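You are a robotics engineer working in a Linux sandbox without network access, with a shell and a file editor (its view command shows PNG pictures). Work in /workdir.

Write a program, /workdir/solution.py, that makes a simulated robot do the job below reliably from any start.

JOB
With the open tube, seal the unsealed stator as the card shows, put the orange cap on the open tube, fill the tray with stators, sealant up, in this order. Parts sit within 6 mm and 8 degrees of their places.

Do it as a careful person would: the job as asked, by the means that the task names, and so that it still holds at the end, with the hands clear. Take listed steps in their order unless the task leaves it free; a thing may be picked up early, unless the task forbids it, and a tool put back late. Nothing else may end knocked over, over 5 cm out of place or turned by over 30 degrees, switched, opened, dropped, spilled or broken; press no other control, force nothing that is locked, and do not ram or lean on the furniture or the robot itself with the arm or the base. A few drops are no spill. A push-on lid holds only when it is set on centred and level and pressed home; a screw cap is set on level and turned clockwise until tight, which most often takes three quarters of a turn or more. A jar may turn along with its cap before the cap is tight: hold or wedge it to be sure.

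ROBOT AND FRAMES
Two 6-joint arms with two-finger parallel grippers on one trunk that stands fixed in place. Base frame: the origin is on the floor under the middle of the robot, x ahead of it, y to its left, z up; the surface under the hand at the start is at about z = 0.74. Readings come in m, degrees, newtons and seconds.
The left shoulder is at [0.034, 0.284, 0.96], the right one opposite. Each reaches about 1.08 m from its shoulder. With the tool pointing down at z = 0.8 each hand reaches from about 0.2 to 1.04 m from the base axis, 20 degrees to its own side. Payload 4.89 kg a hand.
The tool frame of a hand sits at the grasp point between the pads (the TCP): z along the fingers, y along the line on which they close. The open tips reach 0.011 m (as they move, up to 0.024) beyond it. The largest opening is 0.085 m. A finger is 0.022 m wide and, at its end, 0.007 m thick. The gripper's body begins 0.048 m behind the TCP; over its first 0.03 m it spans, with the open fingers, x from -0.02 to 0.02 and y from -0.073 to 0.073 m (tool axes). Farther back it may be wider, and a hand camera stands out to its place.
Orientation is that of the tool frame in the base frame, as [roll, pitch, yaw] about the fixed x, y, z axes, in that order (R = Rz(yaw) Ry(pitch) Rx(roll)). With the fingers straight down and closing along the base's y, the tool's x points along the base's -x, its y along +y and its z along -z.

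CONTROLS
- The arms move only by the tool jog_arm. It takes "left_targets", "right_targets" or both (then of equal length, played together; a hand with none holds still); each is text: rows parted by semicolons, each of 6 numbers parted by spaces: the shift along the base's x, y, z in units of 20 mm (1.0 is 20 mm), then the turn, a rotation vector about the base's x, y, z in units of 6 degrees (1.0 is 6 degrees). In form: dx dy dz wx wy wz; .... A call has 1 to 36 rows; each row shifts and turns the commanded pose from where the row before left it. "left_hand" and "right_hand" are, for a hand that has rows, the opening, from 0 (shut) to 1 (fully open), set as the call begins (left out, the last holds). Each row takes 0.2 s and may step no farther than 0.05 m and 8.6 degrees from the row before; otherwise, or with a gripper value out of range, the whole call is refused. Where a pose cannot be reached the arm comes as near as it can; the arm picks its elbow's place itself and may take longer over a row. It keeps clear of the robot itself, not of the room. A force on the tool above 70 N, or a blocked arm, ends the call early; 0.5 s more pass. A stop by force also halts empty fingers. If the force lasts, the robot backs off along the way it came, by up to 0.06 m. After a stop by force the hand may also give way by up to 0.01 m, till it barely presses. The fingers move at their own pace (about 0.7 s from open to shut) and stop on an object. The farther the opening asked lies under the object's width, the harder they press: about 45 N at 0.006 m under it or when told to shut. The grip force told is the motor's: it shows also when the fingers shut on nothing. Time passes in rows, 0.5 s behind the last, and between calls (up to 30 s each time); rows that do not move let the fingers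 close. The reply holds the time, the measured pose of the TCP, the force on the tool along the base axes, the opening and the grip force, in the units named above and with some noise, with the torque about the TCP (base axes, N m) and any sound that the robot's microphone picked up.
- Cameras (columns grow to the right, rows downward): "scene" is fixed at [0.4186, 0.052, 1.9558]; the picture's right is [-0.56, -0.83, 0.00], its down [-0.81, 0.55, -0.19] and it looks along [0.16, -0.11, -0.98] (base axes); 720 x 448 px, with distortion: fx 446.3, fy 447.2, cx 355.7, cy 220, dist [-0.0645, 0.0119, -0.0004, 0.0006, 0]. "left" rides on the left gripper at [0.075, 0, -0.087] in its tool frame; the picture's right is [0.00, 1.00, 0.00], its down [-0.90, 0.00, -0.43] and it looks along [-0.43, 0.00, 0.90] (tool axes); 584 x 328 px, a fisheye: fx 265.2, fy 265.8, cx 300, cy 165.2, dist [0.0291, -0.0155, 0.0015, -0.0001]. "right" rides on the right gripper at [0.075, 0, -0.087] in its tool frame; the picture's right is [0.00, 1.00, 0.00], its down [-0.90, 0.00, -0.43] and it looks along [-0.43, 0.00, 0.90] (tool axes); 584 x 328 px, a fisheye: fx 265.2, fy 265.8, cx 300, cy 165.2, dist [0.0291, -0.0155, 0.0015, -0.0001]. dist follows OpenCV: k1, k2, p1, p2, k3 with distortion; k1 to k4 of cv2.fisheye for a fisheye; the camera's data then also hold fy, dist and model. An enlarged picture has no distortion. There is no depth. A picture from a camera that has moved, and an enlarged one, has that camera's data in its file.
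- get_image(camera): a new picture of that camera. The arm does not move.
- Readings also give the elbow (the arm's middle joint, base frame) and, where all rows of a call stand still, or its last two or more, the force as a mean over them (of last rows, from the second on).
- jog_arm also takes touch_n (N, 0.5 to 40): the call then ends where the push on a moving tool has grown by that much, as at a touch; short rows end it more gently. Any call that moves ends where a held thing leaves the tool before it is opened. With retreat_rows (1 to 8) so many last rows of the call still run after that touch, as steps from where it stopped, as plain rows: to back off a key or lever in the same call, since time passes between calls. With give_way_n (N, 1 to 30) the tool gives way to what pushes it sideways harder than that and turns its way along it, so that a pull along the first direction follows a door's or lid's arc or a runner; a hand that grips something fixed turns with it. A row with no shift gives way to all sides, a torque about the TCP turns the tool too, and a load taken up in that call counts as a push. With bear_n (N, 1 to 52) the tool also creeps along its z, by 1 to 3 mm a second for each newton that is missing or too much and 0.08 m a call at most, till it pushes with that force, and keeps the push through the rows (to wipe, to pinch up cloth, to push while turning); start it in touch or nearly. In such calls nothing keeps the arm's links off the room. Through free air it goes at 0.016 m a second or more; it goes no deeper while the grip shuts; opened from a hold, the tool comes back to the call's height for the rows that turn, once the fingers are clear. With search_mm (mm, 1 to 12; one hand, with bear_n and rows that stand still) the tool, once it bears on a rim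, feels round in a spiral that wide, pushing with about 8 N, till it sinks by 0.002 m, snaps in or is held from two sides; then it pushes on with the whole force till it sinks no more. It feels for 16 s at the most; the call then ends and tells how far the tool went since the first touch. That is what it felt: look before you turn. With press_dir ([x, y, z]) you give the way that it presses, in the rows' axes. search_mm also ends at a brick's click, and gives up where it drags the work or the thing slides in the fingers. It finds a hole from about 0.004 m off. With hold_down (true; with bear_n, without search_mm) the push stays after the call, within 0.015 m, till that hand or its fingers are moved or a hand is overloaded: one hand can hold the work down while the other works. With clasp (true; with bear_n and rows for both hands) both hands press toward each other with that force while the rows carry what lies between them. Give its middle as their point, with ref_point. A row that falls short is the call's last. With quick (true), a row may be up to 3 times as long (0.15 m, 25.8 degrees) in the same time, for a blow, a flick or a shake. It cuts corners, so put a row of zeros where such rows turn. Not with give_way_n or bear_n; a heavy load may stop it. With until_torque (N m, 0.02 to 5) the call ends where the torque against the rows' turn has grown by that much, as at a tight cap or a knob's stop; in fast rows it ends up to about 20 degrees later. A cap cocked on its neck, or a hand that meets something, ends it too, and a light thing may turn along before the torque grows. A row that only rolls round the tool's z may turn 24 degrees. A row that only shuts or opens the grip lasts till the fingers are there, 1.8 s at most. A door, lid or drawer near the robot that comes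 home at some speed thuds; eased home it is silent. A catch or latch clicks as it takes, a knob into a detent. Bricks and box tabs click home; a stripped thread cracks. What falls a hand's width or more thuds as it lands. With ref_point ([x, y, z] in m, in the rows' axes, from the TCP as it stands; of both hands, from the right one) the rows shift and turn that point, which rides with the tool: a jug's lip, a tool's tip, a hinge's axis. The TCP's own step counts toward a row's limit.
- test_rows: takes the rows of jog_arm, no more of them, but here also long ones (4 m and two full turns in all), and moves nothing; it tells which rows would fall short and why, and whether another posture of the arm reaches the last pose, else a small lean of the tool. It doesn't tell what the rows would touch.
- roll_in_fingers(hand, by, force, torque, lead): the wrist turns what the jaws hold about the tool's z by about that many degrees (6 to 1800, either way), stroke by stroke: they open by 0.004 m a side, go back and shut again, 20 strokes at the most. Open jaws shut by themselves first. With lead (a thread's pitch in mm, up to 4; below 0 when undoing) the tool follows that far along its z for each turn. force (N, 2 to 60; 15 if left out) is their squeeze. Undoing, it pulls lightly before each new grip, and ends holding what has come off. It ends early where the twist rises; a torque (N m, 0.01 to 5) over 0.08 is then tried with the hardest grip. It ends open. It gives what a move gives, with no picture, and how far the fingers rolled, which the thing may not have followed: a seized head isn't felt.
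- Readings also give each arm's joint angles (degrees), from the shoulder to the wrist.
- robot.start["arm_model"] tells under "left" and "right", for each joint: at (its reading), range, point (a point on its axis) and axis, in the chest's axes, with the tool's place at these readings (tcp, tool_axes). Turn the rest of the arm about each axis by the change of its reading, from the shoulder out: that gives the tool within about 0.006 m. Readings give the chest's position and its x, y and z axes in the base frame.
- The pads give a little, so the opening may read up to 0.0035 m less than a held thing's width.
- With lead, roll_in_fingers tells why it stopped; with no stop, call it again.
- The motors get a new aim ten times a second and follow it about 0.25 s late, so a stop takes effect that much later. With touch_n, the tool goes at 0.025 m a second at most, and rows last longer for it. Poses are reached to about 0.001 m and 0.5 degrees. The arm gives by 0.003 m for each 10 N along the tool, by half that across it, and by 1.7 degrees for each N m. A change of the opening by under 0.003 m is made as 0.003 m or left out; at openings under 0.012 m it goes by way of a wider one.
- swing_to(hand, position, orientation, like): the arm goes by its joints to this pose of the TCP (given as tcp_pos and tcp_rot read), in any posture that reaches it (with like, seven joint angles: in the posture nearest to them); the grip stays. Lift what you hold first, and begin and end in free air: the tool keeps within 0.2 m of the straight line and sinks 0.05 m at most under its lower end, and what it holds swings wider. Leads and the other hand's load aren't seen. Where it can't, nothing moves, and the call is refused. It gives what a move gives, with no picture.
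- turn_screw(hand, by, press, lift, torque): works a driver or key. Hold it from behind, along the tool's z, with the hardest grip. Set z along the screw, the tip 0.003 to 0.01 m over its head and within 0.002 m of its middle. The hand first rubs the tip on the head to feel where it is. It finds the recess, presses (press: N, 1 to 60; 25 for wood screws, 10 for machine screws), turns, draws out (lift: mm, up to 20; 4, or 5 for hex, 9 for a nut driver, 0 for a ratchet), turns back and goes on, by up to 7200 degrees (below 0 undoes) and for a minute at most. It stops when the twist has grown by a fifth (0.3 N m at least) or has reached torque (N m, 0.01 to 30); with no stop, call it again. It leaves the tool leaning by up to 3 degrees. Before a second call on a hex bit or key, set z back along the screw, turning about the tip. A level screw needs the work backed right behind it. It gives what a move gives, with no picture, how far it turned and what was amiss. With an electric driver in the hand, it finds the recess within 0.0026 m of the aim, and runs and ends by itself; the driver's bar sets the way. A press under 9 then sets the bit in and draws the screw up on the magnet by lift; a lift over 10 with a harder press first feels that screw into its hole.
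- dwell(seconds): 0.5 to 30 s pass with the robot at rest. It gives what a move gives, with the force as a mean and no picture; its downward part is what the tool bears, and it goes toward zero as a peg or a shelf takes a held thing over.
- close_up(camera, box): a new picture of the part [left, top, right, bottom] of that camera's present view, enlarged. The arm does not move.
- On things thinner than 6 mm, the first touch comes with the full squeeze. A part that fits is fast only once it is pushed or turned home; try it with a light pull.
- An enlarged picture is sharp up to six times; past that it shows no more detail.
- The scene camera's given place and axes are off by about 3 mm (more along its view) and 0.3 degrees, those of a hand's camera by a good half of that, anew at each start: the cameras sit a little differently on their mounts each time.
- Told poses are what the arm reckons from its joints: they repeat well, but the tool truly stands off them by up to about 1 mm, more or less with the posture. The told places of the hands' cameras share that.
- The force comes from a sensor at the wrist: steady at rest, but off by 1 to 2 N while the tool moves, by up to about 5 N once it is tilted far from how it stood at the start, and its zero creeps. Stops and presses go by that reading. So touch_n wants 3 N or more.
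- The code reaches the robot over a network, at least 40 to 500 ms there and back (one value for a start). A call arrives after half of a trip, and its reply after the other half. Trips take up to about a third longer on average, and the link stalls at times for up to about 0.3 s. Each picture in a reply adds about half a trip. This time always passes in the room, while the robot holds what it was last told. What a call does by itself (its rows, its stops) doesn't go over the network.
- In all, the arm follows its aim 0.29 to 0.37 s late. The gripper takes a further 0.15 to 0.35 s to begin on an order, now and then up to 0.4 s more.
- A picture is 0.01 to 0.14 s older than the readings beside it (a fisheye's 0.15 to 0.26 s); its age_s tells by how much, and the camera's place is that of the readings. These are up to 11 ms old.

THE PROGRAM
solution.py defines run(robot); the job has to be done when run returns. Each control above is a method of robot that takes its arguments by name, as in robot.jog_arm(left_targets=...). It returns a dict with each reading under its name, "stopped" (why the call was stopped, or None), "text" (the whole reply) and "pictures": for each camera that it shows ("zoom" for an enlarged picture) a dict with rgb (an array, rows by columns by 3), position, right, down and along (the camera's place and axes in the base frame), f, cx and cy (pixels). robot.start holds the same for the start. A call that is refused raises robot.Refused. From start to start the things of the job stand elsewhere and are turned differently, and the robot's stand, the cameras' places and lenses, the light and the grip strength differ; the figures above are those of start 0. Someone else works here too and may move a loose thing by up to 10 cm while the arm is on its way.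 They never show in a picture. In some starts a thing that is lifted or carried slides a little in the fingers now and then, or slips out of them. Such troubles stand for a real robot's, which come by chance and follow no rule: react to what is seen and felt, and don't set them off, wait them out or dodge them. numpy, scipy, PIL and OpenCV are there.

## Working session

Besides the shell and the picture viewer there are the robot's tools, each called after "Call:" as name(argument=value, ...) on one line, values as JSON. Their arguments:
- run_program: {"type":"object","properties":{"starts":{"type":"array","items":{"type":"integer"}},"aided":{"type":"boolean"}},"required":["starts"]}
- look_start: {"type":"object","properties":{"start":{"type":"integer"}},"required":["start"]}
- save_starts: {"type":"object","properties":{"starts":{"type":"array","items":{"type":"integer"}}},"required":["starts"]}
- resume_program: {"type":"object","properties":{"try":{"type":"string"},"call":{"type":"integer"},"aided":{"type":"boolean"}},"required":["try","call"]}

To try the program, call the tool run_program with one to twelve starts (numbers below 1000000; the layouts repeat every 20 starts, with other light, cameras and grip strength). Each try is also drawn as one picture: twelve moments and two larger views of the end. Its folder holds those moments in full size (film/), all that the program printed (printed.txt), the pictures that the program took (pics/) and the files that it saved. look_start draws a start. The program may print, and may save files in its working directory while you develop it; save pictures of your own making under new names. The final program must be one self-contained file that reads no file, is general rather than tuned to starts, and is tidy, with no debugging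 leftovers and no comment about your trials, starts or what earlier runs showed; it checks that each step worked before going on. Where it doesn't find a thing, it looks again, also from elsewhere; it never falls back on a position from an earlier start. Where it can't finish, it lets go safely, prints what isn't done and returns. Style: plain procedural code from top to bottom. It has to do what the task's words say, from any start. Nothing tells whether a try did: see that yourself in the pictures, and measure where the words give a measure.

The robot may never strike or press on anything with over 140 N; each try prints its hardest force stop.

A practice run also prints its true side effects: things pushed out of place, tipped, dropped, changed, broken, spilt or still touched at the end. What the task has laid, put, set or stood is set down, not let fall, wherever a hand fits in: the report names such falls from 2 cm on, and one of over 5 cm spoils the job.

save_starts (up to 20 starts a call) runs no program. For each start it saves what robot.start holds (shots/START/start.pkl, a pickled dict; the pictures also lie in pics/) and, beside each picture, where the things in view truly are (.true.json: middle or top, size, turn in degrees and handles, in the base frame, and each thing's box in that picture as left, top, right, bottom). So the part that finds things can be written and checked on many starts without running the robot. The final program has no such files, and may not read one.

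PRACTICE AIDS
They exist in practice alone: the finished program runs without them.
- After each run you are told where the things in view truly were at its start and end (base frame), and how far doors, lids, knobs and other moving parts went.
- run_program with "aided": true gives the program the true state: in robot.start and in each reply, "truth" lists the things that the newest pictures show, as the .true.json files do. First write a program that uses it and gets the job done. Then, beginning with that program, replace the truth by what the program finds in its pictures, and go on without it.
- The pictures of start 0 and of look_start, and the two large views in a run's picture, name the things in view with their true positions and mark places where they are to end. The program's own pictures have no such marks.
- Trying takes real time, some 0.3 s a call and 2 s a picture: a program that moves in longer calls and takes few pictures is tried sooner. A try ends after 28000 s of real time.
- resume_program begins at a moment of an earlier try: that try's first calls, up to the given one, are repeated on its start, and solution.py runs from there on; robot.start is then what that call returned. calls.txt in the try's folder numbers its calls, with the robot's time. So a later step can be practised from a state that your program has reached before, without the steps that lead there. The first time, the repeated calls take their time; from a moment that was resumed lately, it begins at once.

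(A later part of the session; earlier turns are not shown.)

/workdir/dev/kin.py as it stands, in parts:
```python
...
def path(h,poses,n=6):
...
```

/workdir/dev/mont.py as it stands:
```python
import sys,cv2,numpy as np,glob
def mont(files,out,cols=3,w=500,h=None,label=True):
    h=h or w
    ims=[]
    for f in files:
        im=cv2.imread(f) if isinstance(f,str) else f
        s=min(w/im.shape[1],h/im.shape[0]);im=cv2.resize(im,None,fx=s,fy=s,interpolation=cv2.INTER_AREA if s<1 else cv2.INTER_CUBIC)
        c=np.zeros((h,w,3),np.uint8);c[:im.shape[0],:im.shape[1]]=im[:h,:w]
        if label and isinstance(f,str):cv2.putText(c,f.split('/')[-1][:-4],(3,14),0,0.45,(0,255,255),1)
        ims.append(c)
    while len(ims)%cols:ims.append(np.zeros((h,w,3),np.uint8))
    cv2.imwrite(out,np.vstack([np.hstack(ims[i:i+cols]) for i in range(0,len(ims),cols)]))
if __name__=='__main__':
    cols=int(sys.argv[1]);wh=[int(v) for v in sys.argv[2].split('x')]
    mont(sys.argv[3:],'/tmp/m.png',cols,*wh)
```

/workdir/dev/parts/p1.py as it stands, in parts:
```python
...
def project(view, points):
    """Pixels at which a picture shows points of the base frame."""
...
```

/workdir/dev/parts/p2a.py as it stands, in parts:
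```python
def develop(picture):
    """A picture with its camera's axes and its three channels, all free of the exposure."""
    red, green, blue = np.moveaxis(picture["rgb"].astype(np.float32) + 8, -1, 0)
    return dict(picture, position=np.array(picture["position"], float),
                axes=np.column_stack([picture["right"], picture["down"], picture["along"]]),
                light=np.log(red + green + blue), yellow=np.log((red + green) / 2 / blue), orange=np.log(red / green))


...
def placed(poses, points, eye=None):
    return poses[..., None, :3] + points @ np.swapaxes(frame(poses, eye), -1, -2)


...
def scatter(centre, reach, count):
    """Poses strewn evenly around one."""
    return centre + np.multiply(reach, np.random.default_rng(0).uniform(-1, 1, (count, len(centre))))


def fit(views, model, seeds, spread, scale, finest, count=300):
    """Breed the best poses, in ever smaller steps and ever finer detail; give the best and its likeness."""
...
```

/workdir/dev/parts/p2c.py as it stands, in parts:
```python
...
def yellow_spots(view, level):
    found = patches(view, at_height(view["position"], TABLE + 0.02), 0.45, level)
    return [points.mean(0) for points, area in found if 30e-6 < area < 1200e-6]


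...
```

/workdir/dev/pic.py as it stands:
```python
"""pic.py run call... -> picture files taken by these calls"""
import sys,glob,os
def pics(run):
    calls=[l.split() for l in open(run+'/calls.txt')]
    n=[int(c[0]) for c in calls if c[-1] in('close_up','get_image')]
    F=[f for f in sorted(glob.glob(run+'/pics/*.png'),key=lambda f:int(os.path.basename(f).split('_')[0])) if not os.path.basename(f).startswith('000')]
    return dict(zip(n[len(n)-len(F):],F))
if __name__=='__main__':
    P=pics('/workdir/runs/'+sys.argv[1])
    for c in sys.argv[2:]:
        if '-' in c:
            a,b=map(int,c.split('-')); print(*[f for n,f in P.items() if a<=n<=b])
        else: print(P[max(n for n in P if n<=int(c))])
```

Call:
run_program(starts=[0,2,3,16,17,18])

```text
start 0: the program crashed; ended at 203 s after 111 calls; force stops 1, the hardest at 76 N; side effects: none; picture: runs/046_start0/film.png
truly, at the start (base frame, m): open tube middle [0.429, -0.012, 0.75], turned -92.0 degrees; unsealed stator middle [0.441, -0.189, 0.753], turned -22.0 degrees; taped stator middle [0.517, 0.164, 0.753], turned 3.0 degrees; taped stator middle [0.658, 0.178, 0.753], turned -105.0 degrees; taped stator middle [0.843, 0.174, 0.753], turned 89.0 degrees; taped stator middle [0.452, 0.286, 0.753], turned -117.0 degrees; taped stator middle [0.585, 0.366, 0.753], turned -1.0 degrees; taped stator middle [0.854, 0.331, 0.753], turned 65.0 degrees; taped stator middle [0.455, -0.439, 0.753], turned -119.0 degrees; taped stator middle [0.648, -0.455, 0.753], turned 0.0 degrees; taped stator middle [0.778, -0.485, 0.753], turned -63.0 degrees; taped stator middle [0.442, -0.596, 0.753], turned -85.0 degrees; taped stator middle [0.601, -0.616, 0.753], turned 15.0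 degrees; orange cap middle [0.396, -0.318, 0.76], turned -96.0 degrees; batch stator tray middle [0.71, -0.13, 0.758], turned 0.0 degrees
truly, at the end (base frame, m): open tube middle [0.478, -0.177, 0.775], turned 152.0 degrees; unsealed stator middle [0.441, -0.189, 0.753], turned -22.0 degrees; taped stator middle [0.517, 0.164, 0.753], turned 3.0 degrees; taped stator middle [0.658, 0.178, 0.753], turned -105.0 degrees; taped stator middle [0.843, 0.174, 0.753], turned 89.0 degrees; taped stator middle [0.452, 0.286, 0.753], turned -117.0 degrees; taped stator middle [0.585, 0.366, 0.753], turned -1.0 degrees; taped stator middle [0.854, 0.331, 0.753], turned 65.0 degrees; taped stator middle [0.455, -0.439, 0.753], turned -119.0 degrees; taped stator middle [0.648, -0.455, 0.753], turned 0.0 degrees; taped stator middle [0.778, -0.485, 0.753], turned -63.0 degrees; taped stator middle [0.442, -0.596, 0.753], turned -85.0 degrees; taped stator middle [0.601, -0.616, 0.753], turned 15.0 degrees; orange cap middle [0.396, -0.318, 0.76], turned -96.0 degrees; batch stator tray middle [0.71, -0.13, 0.758], turned 0.0 degrees
station(19) joint(16) Traceback (most recent call last):
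  File "<frozen runpy>", line 203, in _run_module_as_main
  File "<frozen runpy>", line 88, in _run_code
  File "solution.py", line 1176, in run
    try: _run(_Count(robot))
         ~~~~^^^^^^^^^^^^^^^
  File "solution.py", line 1190, in _job
    straddle_tube(10 if kind[:2] == 'up' else -40)
    ~~~~~~~~~~~~~^^^^^^^^^^^^^^^^^^^^^^^^^^^^^^^^^
  File "solution.py", line 708, in straddle_tube
    pose = find_tube()
  File "solution.py", line 1148, in g
    try: r = f(*a, **k)
             ~^^^^^^^^^
  File "solution.py", line 687, in find_tube
    raise RuntimeError("the tube was not found")
RuntimeError: the tube was not found

start 2: the program crashed; ended at 142 s after 65 calls; force stops 0; side effects: none; picture: runs/046_start2/film.png
truly, at the start (base frame, m): open tube middle [0.455, 0.099, 0.75], turned -82.0 degrees; unsealed stator middle [0.449, -0.102, 0.753], turned 65.0 degrees; taped stator middle [0.491, 0.265, 0.753], turned 5.0 degrees; taped stator middle [0.603, 0.311, 0.753], turned -101.0 degrees; taped stator middle [0.744, 0.267, 0.753], turned -111.0 degrees; taped stator middle [0.456, 0.432, 0.753], turned 130.0 degrees; taped stator middle [0.672, 0.47, 0.753], turned -30.0 degrees; taped stator middle [0.93, 0.38, 0.753], turned 22.0 degrees; taped stator middle [0.449, -0.309, 0.753], turned -85.0 degrees; taped stator middle [0.607, -0.37, 0.753], turned 26.0 degrees; taped stator middle [0.816, -0.365, 0.753], turned -165.0 degrees; taped stator middle [0.486, -0.439, 0.753], turned 22.0 degrees; taped stator middle [0.624, -0.548, 0.753], turned -73.0 degrees; orange cap middle [0.476, -0.208, 0.76], turned -86.0 degrees; batch stator tray middle [0.71, -0.03, 0.758], turned 0.0 degrees
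truly, at the end (base frame, m): open tube middle [0.431, 0.094, 0.75], turned -65.0 degrees; unsealed stator middle [0.449, -0.102, 0.753], turned 65.0 degrees; taped stator middle [0.491, 0.265, 0.753], turned 5.0 degrees; taped stator middle [0.603, 0.311, 0.753], turned -101.0 degrees; taped stator middle [0.744, 0.267, 0.753], turned -111.0 degrees; taped stator middle [0.456, 0.432, 0.753], turned 130.0 degrees; taped stator middle [0.672, 0.47, 0.753], turned -30.0 degrees; taped stator middle [0.93, 0.38, 0.753], turned 22.0 degrees; taped stator middle [0.449, -0.309, 0.753], turned -85.0 degrees; taped stator middle [0.607, -0.37, 0.753], turned 26.0 degrees; taped stator middle [0.816, -0.365, 0.753], turned -165.0 degrees; taped stator middle [0.486, -0.439, 0.753], turned 22.0 degrees; taped stator middle [0.624, -0.548, 0.753], turned -73.0 degrees; orange cap middle [0.476, -0.208, 0.76], turned -86.0 degrees; batch stator tray middle [0.71, -0.03, 0.758], turned 0.0 degrees
station(18) Traceback (most recent call last):
  File "<frozen runpy>", line 203, in _run_module_as_main
  File "<frozen runpy>", line 88, in _run_code
  File "solution.py", line 1176, in run
    try: _run(_Count(robot))
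         ~~~~^^^^^^^^^^^^^^^
  File "solution.py", line 1190, in _job
    straddle_tube(10 if kind[:2] == 'up' else -40)
    ~~~~~~~~~~~~~^^^^^^^^^^^^^^^^^^^^^^^^^^^^^^^^^
  File "solution.py", line 708, in straddle_tube
    pose = find_tube()
  File "solution.py", line 1148, in g
    try: r = f(*a, **k)
             ~^^^^^^^^^
  File "solution.py", line 687, in find_tube
    raise RuntimeError("the tube was not found")
RuntimeError: the tube was not found

start 3: the program crashed; ended at 183 s after 99 calls; force stops 0; side effects: none; picture: runs/046_start3/film.png
truly, at the start (base frame, m): open tube middle [0.496, 0.051, 0.75], turned -80.0 degrees; unsealed stator middle [0.487, -0.155, 0.753], turned -94.0 degrees; taped stator middle [0.517, 0.279, 0.753], turned 64.0 degrees; taped stator middle [0.644, 0.216, 0.753], turned -84.0 degrees; taped stator middle [0.906, 0.233, 0.753], turned 61.0 degrees; taped stator middle [0.615, 0.486, 0.753], turned -20.0 degrees; taped stator middle [0.662, 0.336, 0.753], turned -40.0 degrees; taped stator middle [0.855, 0.406, 0.753], turned 88.0 degrees; taped stator middle [0.625, -0.418, 0.753], turned 130.0 degrees; taped stator middle [0.811, -0.385, 0.753], turned 104.0 degrees; taped stator middle [0.838, -0.536, 0.753], turned -93.0 degrees; taped stator middle [0.495, -0.599, 0.753], turned -95.0 degrees; taped stator middle [0.668, -0.544, 0.753], turned -112.0 degrees; orange cap middle [0.525, -0.256, 0.76], turned -84.0 degrees; batch stator tray middle [0.76, -0.08, 0.758], turned 0.0 degrees
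truly, at the end (base frame, m): open tube middle [0.508, -0.144, 0.773], turned 31.0 degrees; unsealed stator middle [0.487, -0.155, 0.753], turned -94.0 degrees; taped stator middle [0.517, 0.279, 0.753], turned 64.0 degrees; taped stator middle [0.644, 0.216, 0.753], turned -84.0 degrees; taped stator middle [0.906, 0.233, 0.753], turned 61.0 degrees; taped stator middle [0.615, 0.486, 0.753], turned -20.0 degrees; taped stator middle [0.662, 0.336, 0.753], turned -40.0 degrees; taped stator middle [0.855, 0.406, 0.753], turned 88.0 degrees; taped stator middle [0.625, -0.418, 0.753], turned 130.0 degrees; taped stator middle [0.811, -0.385, 0.753], turned 104.0 degrees; taped stator middle [0.838, -0.536, 0.753], turned -93.0 degrees; taped stator middle [0.495, -0.599, 0.753], turned -95.0 degrees; taped stator middle [0.668, -0.544, 0.753], turned -112.0 degrees; orange cap middle [0.525, -0.256, 0.76], turned -84.0 degrees; batch stator tray middle [0.761, -0.08, 0.758], turned 0.0 degrees
station(19) joint(15) Traceback (most recent call last):
  File "<frozen runpy>", line 203, in _run_module_as_main
  File "<frozen runpy>", line 88, in _run_code
  File "solution.py", line 1176, in run
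    try: _run(_Count(robot))
         ~~~~^^^^^^^^^^^^^^^
  File "solution.py", line 1190, in _job
    straddle_tube(10 if kind[:2] == 'up' else -40)
    ~~~~~~~~~~~~~^^^^^^^^^^^^^^^^^^^^^^^^^^^^^^^^^
  File "solution.py", line 708, in straddle_tube
    pose = find_tube()
  File "solution.py", line 1148, in g
    try: r = f(*a, **k)
             ~^^^^^^^^^
  File "solution.py", line 687, in find_tube
    raise RuntimeError("the tube was not found")
RuntimeError: the tube was not found

start 16: the program crashed; ended at 152 s after 79 calls; force stops 0; side effects: none; picture: runs/046_start16/film.png
truly, at the start (base frame, m): open tube middle [0.431, 0.009, 0.75], turned -88.0 degrees; unsealed stator middle [0.392, -0.171, 0.753], turned 87.0 degrees; taped stator middle [0.404, 0.177, 0.753], turned 107.0 degrees; taped stator middle [0.608, 0.188, 0.753], turned -145.0 degrees; taped stator middle [0.811, 0.195, 0.753], turned 154.0 degrees; taped stator middle [0.408, 0.346, 0.753], turned -159.0 degrees; taped stator middle [0.567, 0.338, 0.753], turned -91.0 degrees; taped stator middle [0.676, 0.37, 0.753], turned 154.0 degrees; taped stator middle [0.453, -0.438, 0.753], turned -174.0 degrees; taped stator middle [0.585, -0.456, 0.753], turned 98.0 degrees; taped stator middle [0.727, -0.485, 0.753], turned 89.0 degrees; taped stator middle [0.396, -0.592, 0.753], turned -42.0 degrees; taped stator middle [0.585, -0.59, 0.753], turned -150.0 degrees; orange cap middle [0.42, -0.298, 0.76], turned -92.0 degrees; batch stator tray middle [0.66, -0.13, 0.758], turned 0.0 degrees
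truly, at the end (base frame, m): open tube middle [0.36, -0.003, 0.75], turned 53.0 degrees; unsealed stator middle [0.392, -0.171, 0.753], turned 87.0 degrees; taped stator middle [0.404, 0.177, 0.753], turned 107.0 degrees; taped stator middle [0.608, 0.188, 0.753], turned -145.0 degrees; taped stator middle [0.811, 0.195, 0.753], turned 154.0 degrees; taped stator middle [0.408, 0.346, 0.753], turned -159.0 degrees; taped stator middle [0.567, 0.338, 0.753], turned -91.0 degrees; taped stator middle [0.676, 0.37, 0.753], turned 154.0 degrees; taped stator middle [0.453, -0.438, 0.753], turned -174.0 degrees; taped stator middle [0.585, -0.456, 0.753], turned 98.0 degrees; taped stator middle [0.727, -0.485, 0.753], turned 89.0 degrees; taped stator middle [0.396, -0.592, 0.753], turned -42.0 degrees; taped stator middle [0.585, -0.59, 0.753], turned -150.0 degrees; orange cap middle [0.42, -0.298, 0.76], turned -92.0 degrees; batch stator tray middle [0.66, -0.13, 0.758], turned 0.0 degrees; white plug middle [0.515, 0.53, 0.746], turned 90.0 degrees
station(17) Traceback (most recent call last):
  File "<frozen runpy>", line 203, in _run_module_as_main
  File "<frozen runpy>", line 88, in _run_code
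  File "solution.py", line 1176, in run
    try: _run(_Count(robot))
         ~~~~^^^^^^^^^^^^^^^
  File "solution.py", line 1190, in _job
    straddle_tube(10 if kind[:2] == 'up' else -40)
    ~~~~~~~~~~~~~^^^^^^^^^^^^^^^^^^^^^^^^^^^^^^^^^
  File "solution.py", line 708, in straddle_tube
    pose = find_tube()
  File "solution.py", line 1148, in g
    try: r = f(*a, **k)
             ~^^^^^^^^^
  File "solution.py", line 687, in find_tube
    raise RuntimeError("the tube was not found")
RuntimeError: the tube was not found

start 17: the program crashed; ended at 547 s after 317 calls; force stops 1, the hardest at 70 N; side effects: batch stator0 is still touched; picture: runs/046_start17/film.png
truly, at the start (base frame, m): open tube middle [0.437, 0.172, 0.75], turned -84.0 degrees; unsealed stator middle [0.436, 0.004, 0.753], turned -18.0 degrees; taped stator middle [0.451, 0.345, 0.753], turned 137.0 degrees; taped stator middle [0.658, 0.316, 0.753], turned -82.0 degrees; taped stator middle [0.848, 0.336, 0.753], turned -28.0 degrees; taped stator middle [0.454, 0.496, 0.753], turned -71.0 degrees; taped stator middle [0.614, 0.478, 0.753], turned -30.0 degrees; taped stator middle [0.737, 0.521, 0.753], turned 76.0 degrees; taped stator middle [0.758, -0.31, 0.753], turned 52.0 degrees; taped stator middle [0.606, -0.294, 0.753], turned -56.0 degrees; taped stator middle [0.596, -0.465, 0.753], turned 108.0 degrees; taped stator middle [0.484, -0.476, 0.753], turned -173.0 degrees; taped stator middle [0.455, -0.233, 0.753], turned -102.0 degrees; orange cap middle [0.448, -0.135, 0.76], turned -88.0 degrees; batch stator tray middle [0.71, 0.02, 0.758], turned 0.0 degrees
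truly, at the end (base frame, m): open tube middle [0.497, 0.013, 0.75], turned 91.0 degrees; unsealed stator middle [0.436, 0.004, 0.753], turned -17.0 degrees; taped stator middle [0.451, 0.345, 0.753], turned 137.0 degrees; taped stator middle [0.658, 0.316, 0.753], turned -82.0 degrees; taped stator middle [0.848, 0.336, 0.753], turned -28.0 degrees; taped stator middle [0.454, 0.496, 0.753], turned -71.0 degrees; taped stator middle [0.614, 0.478, 0.753], turned -30.0 degrees; taped stator middle [0.737, 0.521, 0.753], turned 76.0 degrees; taped stator middle [0.758, -0.31, 0.753], turned 52.0 degrees; taped stator middle [0.606, -0.294, 0.753], turned -56.0 degrees; taped stator middle [0.596, -0.465, 0.753], turned 108.0 degrees; taped stator middle [0.484, -0.476, 0.753], turned -173.0 degrees; taped stator middle [0.455, -0.233, 0.753], turned -102.0 degrees; orange cap middle [0.448, -0.135, 0.76], turned -88.0 degrees; batch stator tray middle [0.716, 0.02, 0.758], turned 0.0 degrees
station(52) joint(16) path(32) up(17) joint(18) uppath(17) path(18) joint(18) Traceback (most recent call last):
  File "<frozen runpy>", line 203, in _run_module_as_main
  File "<frozen runpy>", line 88, in _run_code
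  File "solution.py", line 1176, in run
    try: _run(_Count(robot))
         ~~~~^^^^^^^^^^^^^^^
  File "solution.py", line 1190, in _job
    straddle_tube(10 if kind[:2] == 'up' else -40)
    ~~~~~~~~~~~~~^^^^^^^^^^^^^^^^^^^^^^^^^^^^^^^^^
  File "solution.py", line 724, in straddle_tube
    raise RuntimeError("the tube could not be reached")
RuntimeError: the tube could not be reached

start 18: the program crashed; ended at 270 s after 159 calls; force stops 0; side effects: none; picture: runs/046_start18/film.png
truly, at the start (base frame, m): open tube middle [0.479, -0.048, 0.75], turned -79.0 degrees; unsealed stator middle [0.484, -0.21, 0.753], turned 2.0 degrees; taped stator middle [0.481, 0.118, 0.753], turned 177.0 degrees; taped stator middle [0.588, 0.111, 0.753], turned -95.0 degrees; taped stator middle [0.881, 0.122, 0.753], turned -32.0 degrees; taped stator middle [0.566, 0.339, 0.753], turned 45.0 degrees; taped stator middle [0.706, 0.218, 0.753], turned 154.0 degrees; taped stator middle [0.952, 0.251, 0.753], turned 143.0 degrees; taped stator middle [0.531, -0.509, 0.753], turned -120.0 degrees; taped stator middle [0.653, -0.507, 0.753], turned 8.0 degrees; taped stator middle [0.776, -0.487, 0.753], turned 138.0 degrees; taped stator middle [0.518, -0.658, 0.753], turned -65.0 degrees; taped stator middle [0.718, -0.649, 0.753], turned -155.0 degrees; orange cap middle [0.513, -0.353, 0.76], turned -83.0 degrees; batch stator tray middle [0.76, -0.18, 0.758], turned 0.0 degrees
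truly, at the end (base frame, m): open tube middle [0.512, -0.143, 0.765], turned 65.0 degrees; unsealed stator middle [0.483, -0.211, 0.753], turned 1.0 degrees; taped stator middle [0.481, 0.118, 0.753], turned 177.0 degrees; taped stator middle [0.588, 0.111, 0.753], turned -95.0 degrees; taped stator middle [0.881, 0.122, 0.753], turned -32.0 degrees; taped stator middle [0.566, 0.339, 0.753], turned 45.0 degrees; taped stator middle [0.706, 0.218, 0.753], turned 154.0 degrees; taped stator middle [0.952, 0.251, 0.753], turned 143.0 degrees; taped stator middle [0.531, -0.509, 0.753], turned -120.0 degrees; taped stator middle [0.653, -0.507, 0.753], turned 8.0 degrees; taped stator middle [0.776, -0.487, 0.753], turned 138.0 degrees; taped stator middle [0.518, -0.658, 0.753], turned -65.0 degrees; taped stator middle [0.718, -0.649, 0.753], turned -155.0 degrees; orange cap middle [0.513, -0.353, 0.76], turned -83.0 degrees; batch stator tray middle [0.76, -0.18, 0.758], turned 0.0 degrees
nolift
joint(19) path(31) up(16) joint(17) Traceback (most recent call last):
  File "<frozen runpy>", line 203, in _run_module_as_main
  File "<frozen runpy>", line 88, in _run_code
  File "solution.py", line 1176, in run
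    try: _run(_Count(robot))
         ~~~~^^^^^^^^^^^^^^^
  File "solution.py", line 1190, in _job
    straddle_tube(10 if kind[:2] == 'up' else -40)
    ~~~~~~~~~~~~~^^^^^^^^^^^^^^^^^^^^^^^^^^^^^^^^^
  File "solution.py", line 708, in straddle_tube
    pose = find_tube()
  File "solution.py", line 1148, in g
    try: r = f(*a, **k)
             ~^^^^^^^^^
  File "solution.py", line 687, in find_tube
    raise RuntimeError("the tube was not found")
RuntimeError: the tube was not found
```

```bash
cd /workdir && F=""; for k in 0 2 3 16 17 18; do n=$(grep DROP runs/046_start$k/log.txt | tail -1 | sed 's/.*#\([0-9]*\).*/\1/'); echo "== $k last drop #$n"; awk -v n=$n '{split($2,a,"#")} a[2]>=n' runs/046_start$k/log.txt | grep -E "fit tube|NOTE|FAIL" | head -5 | cut -c1-150; F="$F $(python3 dev/pic.py 046_start$k $n-$((n+11)) | cut -d' ' -f1-3)"; done; python3 dev/mont.py 6 320x320 $F
```

```text
== 0 last drop #72
 145.9 #77  fit tube_model ([ 0.4793 -0.2043  0.7593 -0.8173 -0.5668 -0.1033],0.374)
 153.9 #80  move l [ 0.4326 -0.2854  0.92  ] [-145.    0.] err [-6.2  8.9  0.5] F[ 0.3 -0.7  0.1] w0.0456 g0.0 FAIL
 153.9 #81  fit tube_model ([ 0.4646 -0.2119  0.7593 -0.9361 -0.3376 -0.0982],0.2238)
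 153.9 #81  fit tube_model ([ 0.4648 -0.209   0.7783 -0.887  -0.3527 -0.2982],0.1851)
 160.1 #83  fit tube_model ([ 0.4017 -0.2413  0.7593  0.7896  0.6027 -0.1152],0.4057)
== 2 last drop #35
  82.1 #39  fit tube_model ([ 0.4726 -0.0882  0.7593 -0.9175  0.385  -0.1003],0.3538)
  87.7 #40  move l [ 0.41   -0.0186  0.92  ] [139.  -3.] err [16.2  3.9 16.5] F[-0.6 -0.5  0.1] w0.0447 g0.2 FAIL
  88.8 #42  move l [ 0.3791 -0.0924  0.92  ] [139.  -3.] err [46.3 77.  15.9] F[-0.3 -0.6  0.1] w0.0447 g0.1 FAIL
  88.8 #43  fit tube_model ([ 0.4815 -0.0858  0.7593 -0.9627  0.2534 -0.095 ],0.383)
  88.8 #43  fit tube_model ([ 0.4801 -0.0873  0.7465 -0.9658  0.2592 -0.0084],0.3396)
== 3 last drop #60
 130.5 #65  fit tube_model ([ 0.4261 -0.1858  0.7593  0.9061  0.4133 -0.0901],0.4741)
 135.8 #69  fit tube_model ([ 0.4307 -0.1794  0.7593  0.9579  0.2744 -0.085 ],0.3677)
 135.8 #69  fit tube_model ([ 0.4303 -0.1829  0.7713  0.9529  0.3021 -0.0274],0.3174)
 139.0 #71  fit tube_model ([ 0.4232 -0.188   0.7593  0.9172  0.3865 -0.0967],0.4639)
 144.6 #75  fit tube_model ([ 0.4308 -0.1794  0.7593  0.9587  0.2736 -0.0772],0.3576)
== 16 last drop #41
  87.3 #45  fit tube_model ([ 0.5583  0.2767  0.7593  0.6923  0.7129 -0.1118],0.4536)
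  93.4 #49  fit tube_model ([ 0.5764  0.3038  0.7593  0.7283  0.6734 -0.1272],0.4395)
  93.4 #49  fit tube_model ([ 0.5766  0.3056  0.7501  0.7509  0.6584 -0.0527],0.306)
  97.1 #51  fit tube_model ([ 0.4034  0.3362  0.7593 -0.045  -0.994  -0.0997],0.4792)
 103.3 #55  fit tube_model ([ 0.4339  0.3394  0.7593 -0.2013 -0.9747 -0.0969],0.3506)
== 17 last drop #204
 356.6 #209  fit tube_model ([ 0.4966 -0.0758  0.7593 -0.0152  0.9937 -0.1114],0.5386)
 363.3 #213  fit tube_model ([ 0.498  -0.0738  0.7593 -0.0185  0.9927 -0.1194],0.4962)
 363.3 #213  fit tube_model ([ 0.4981 -0.0725  0.7604 -0.0119  0.9829 -0.1839],0.6117)
 367.5 #215 NOTE ['stopped in row 6 (left hand): the force on the tool changed by as much as was asked; the commanded pose now li']
 367.5 #215 move l [0.4972 0.0033 0.7663] [90. 10.] err [ 0.3 -0.7 26.1] F[0.9 0.4 0.2] w0.0452 g0.0 FAIL
== 18 last drop #121
 212.0 #125  fit tube_model ([ 0.4833 -0.2288  0.7593  0.2972  0.9486 -0.1088],0.5037)
 217.7 #129  fit tube_model ([ 0.5014 -0.2295  0.7593  0.1658  0.9771 -0.1335],0.3873)
 217.7 #129  fit tube_model ([ 0.5011 -0.2297  0.7655  0.1613  0.9736 -0.1614],0.3214)
 221.7 #131  fit tube_model ([ 0.4435 -0.2103  0.7593  0.6089  0.7856 -0.1094],0.4255)
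 227.0 #135  fit tube_model ([ 0.4526 -0.2069  0.7593  0.6298  0.7681 -0.1158],0.3756)
```

View /tmp/m.png

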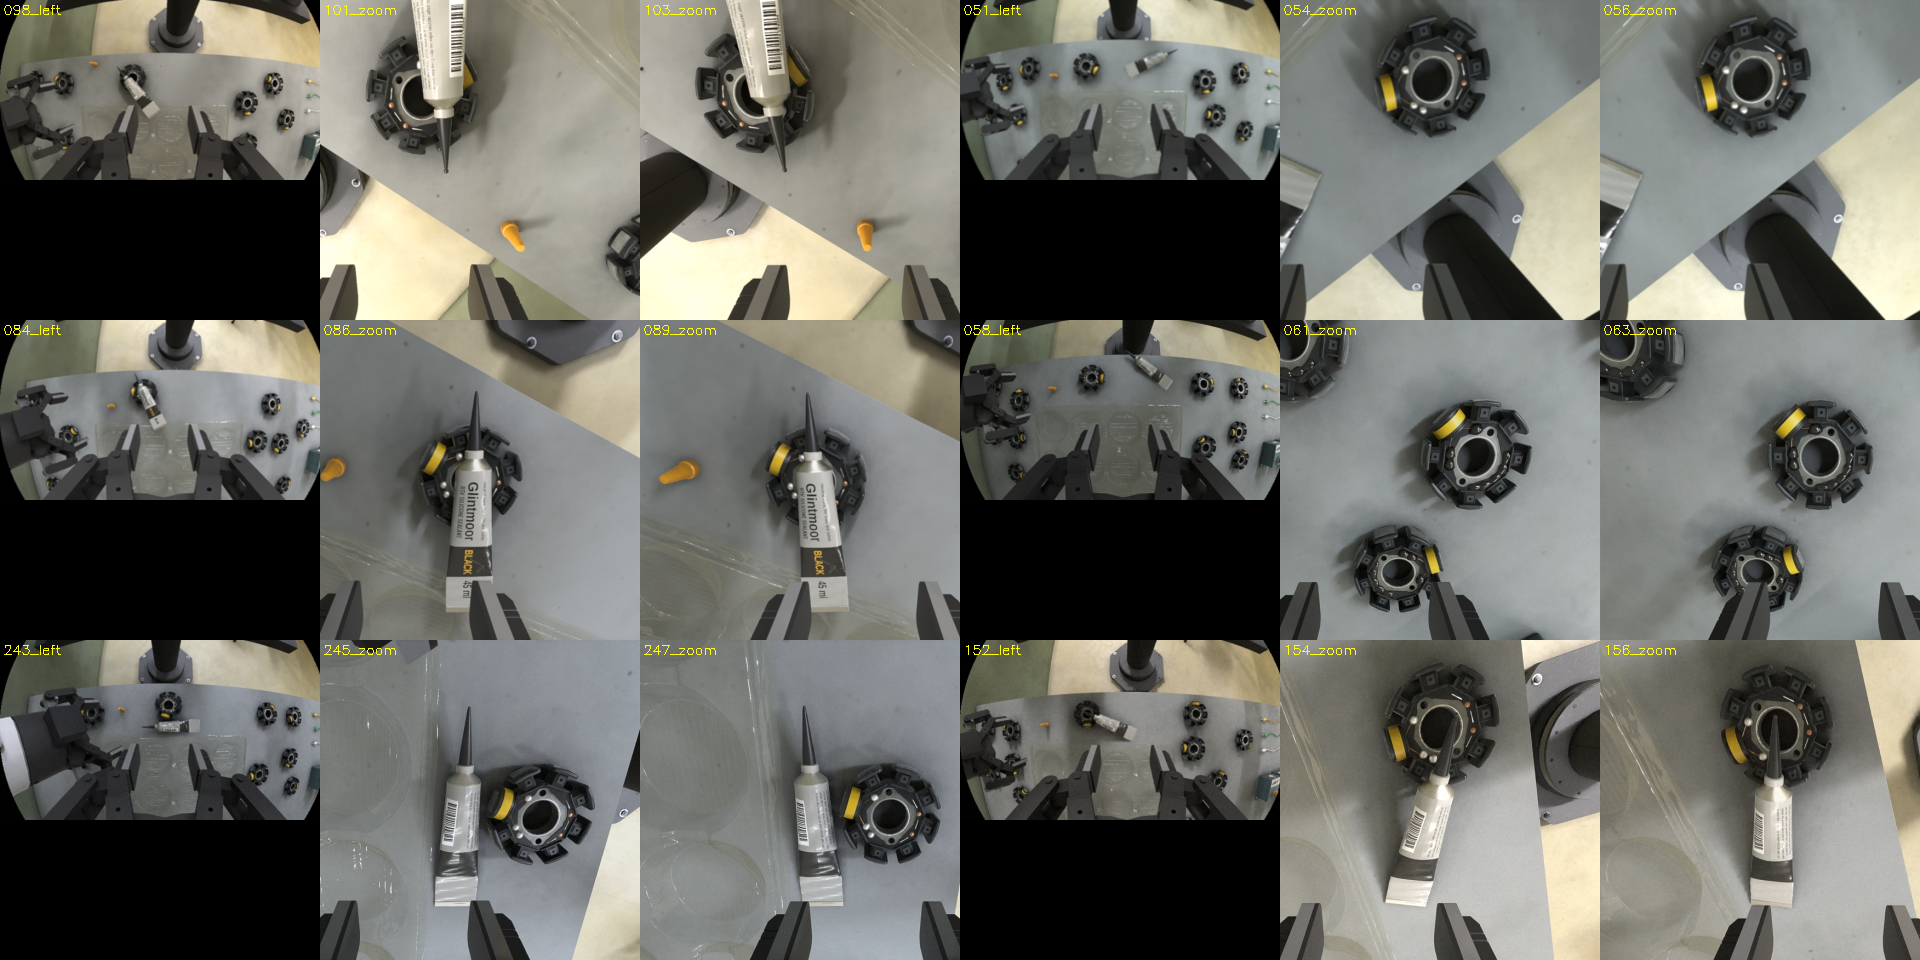

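```bash
cd /workdir && grep -h -A1 -E "NOTE.*(force on the tool (was|went|rose|exceeded)|over|above|blocked)" runs/046_start{0,17}/log.txt | cut -c1-190 | head; grep -h NOTE runs/046_start{0,17}/log.txt | cut -c1-130 | grep -v "changed by as much" | head -5; cat > dev/off.py <<'E'
import sys,re,json,glob,time
sys.path.insert(0,'/workdir/dev')
import numpy as np,cv2
from pic import pics
from mont import mont
np.set_printoptions(precision=4,suppress=True,linewidth=200,legacy='1.25')
for p in 'p1 p2a p2b p2c'.split(): exec(open(f'/workdir/dev/parts/{p}.py').read())
def load(f,shift=0):
    j=json.load(open(f[:-4]+'.json')); j['rgb']=cv2.imread(f)[...,::-1]; v=develop(j); v['position']+=shift; v['file']=f; return v
E
cat > /tmp/r.py <<'E'
exec(open('/workdir/dev/off.py').read())
ims=[]
for fs,g in ((['045_start115/pics/108_zoom.png','045_start115/pics/110_zoom.png'],[0.4623,-0.0188,0.798,0.8377,0.513,-0.1872]),(['046_start17/pics/245_zoom.png','046_start17/pics/247_zoom.png'],[0.4981,-0.0725,0.7604,-0.0119,0.9829,-0.1839])):
    V=[load('/workdir/runs/'+f) for f in fs]
    pose,s=fit(V,tube_model,scatter(np.array(g),[.004,.004,.004,.03,.03,.05],5000),[.001,.001,.001,.01,.01,.02],0.001,0.0003);print(pose,s)
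    for v in V:
        a,b=np.meshgrid(np.arange(-5,175,0.125),np.arange(-25,25,0.125))
        pts=placed(pose,np.stack([0*a,b,a],-1).reshape(-1,3)/1000,v['position'])
        px=project(v,pts).astype(np.float32).reshape(*a.shape,2)
        im=cv2.remap(np.ascontiguousarray(v['rgb'][...,::-1]),px,None,cv2.INTER_LINEAR)
        for t in range(0,175,10): cv2.line(im,((t+5)*8,0),((t+5)*8,25),(0,0,255)); cv2.putText(im,str(t),((t+5)*8+2,20),0,.5,(0,255,255))
        for t in range(-20,21,5):
            for x in range(0,175,10): cv2.circle(im,((x+5)*8,(t+25)*8),1,(0,0,255))
        ims.append(im)
cv2.imwrite('/tmp/m.png',np.vstack([ims[0],ims[1],ims[2]]))
E
python3 /tmp/r.py
```

```text
 180.9 #96  NOTE ['stopped in row 11 (left hand): the force on the tool passed its limit at 76 N (the readings are from after the'
 213.7 #120 NOTE ['stopped in row 3 (left hand): the held thing left the tool; the commanded pose is now the measured one']
 478.0 #278  NOTE ['stopped in row 10 (right hand): the force on the tool passed its limit at 70 N (the readings are from after th
[ 0.4608 -0.0185  0.7991  0.8351  0.5173 -0.1872] 0.65902483
[ 0.4986 -0.0733  0.7591 -0.0175  0.9826 -0.1847] 0.6040195
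```

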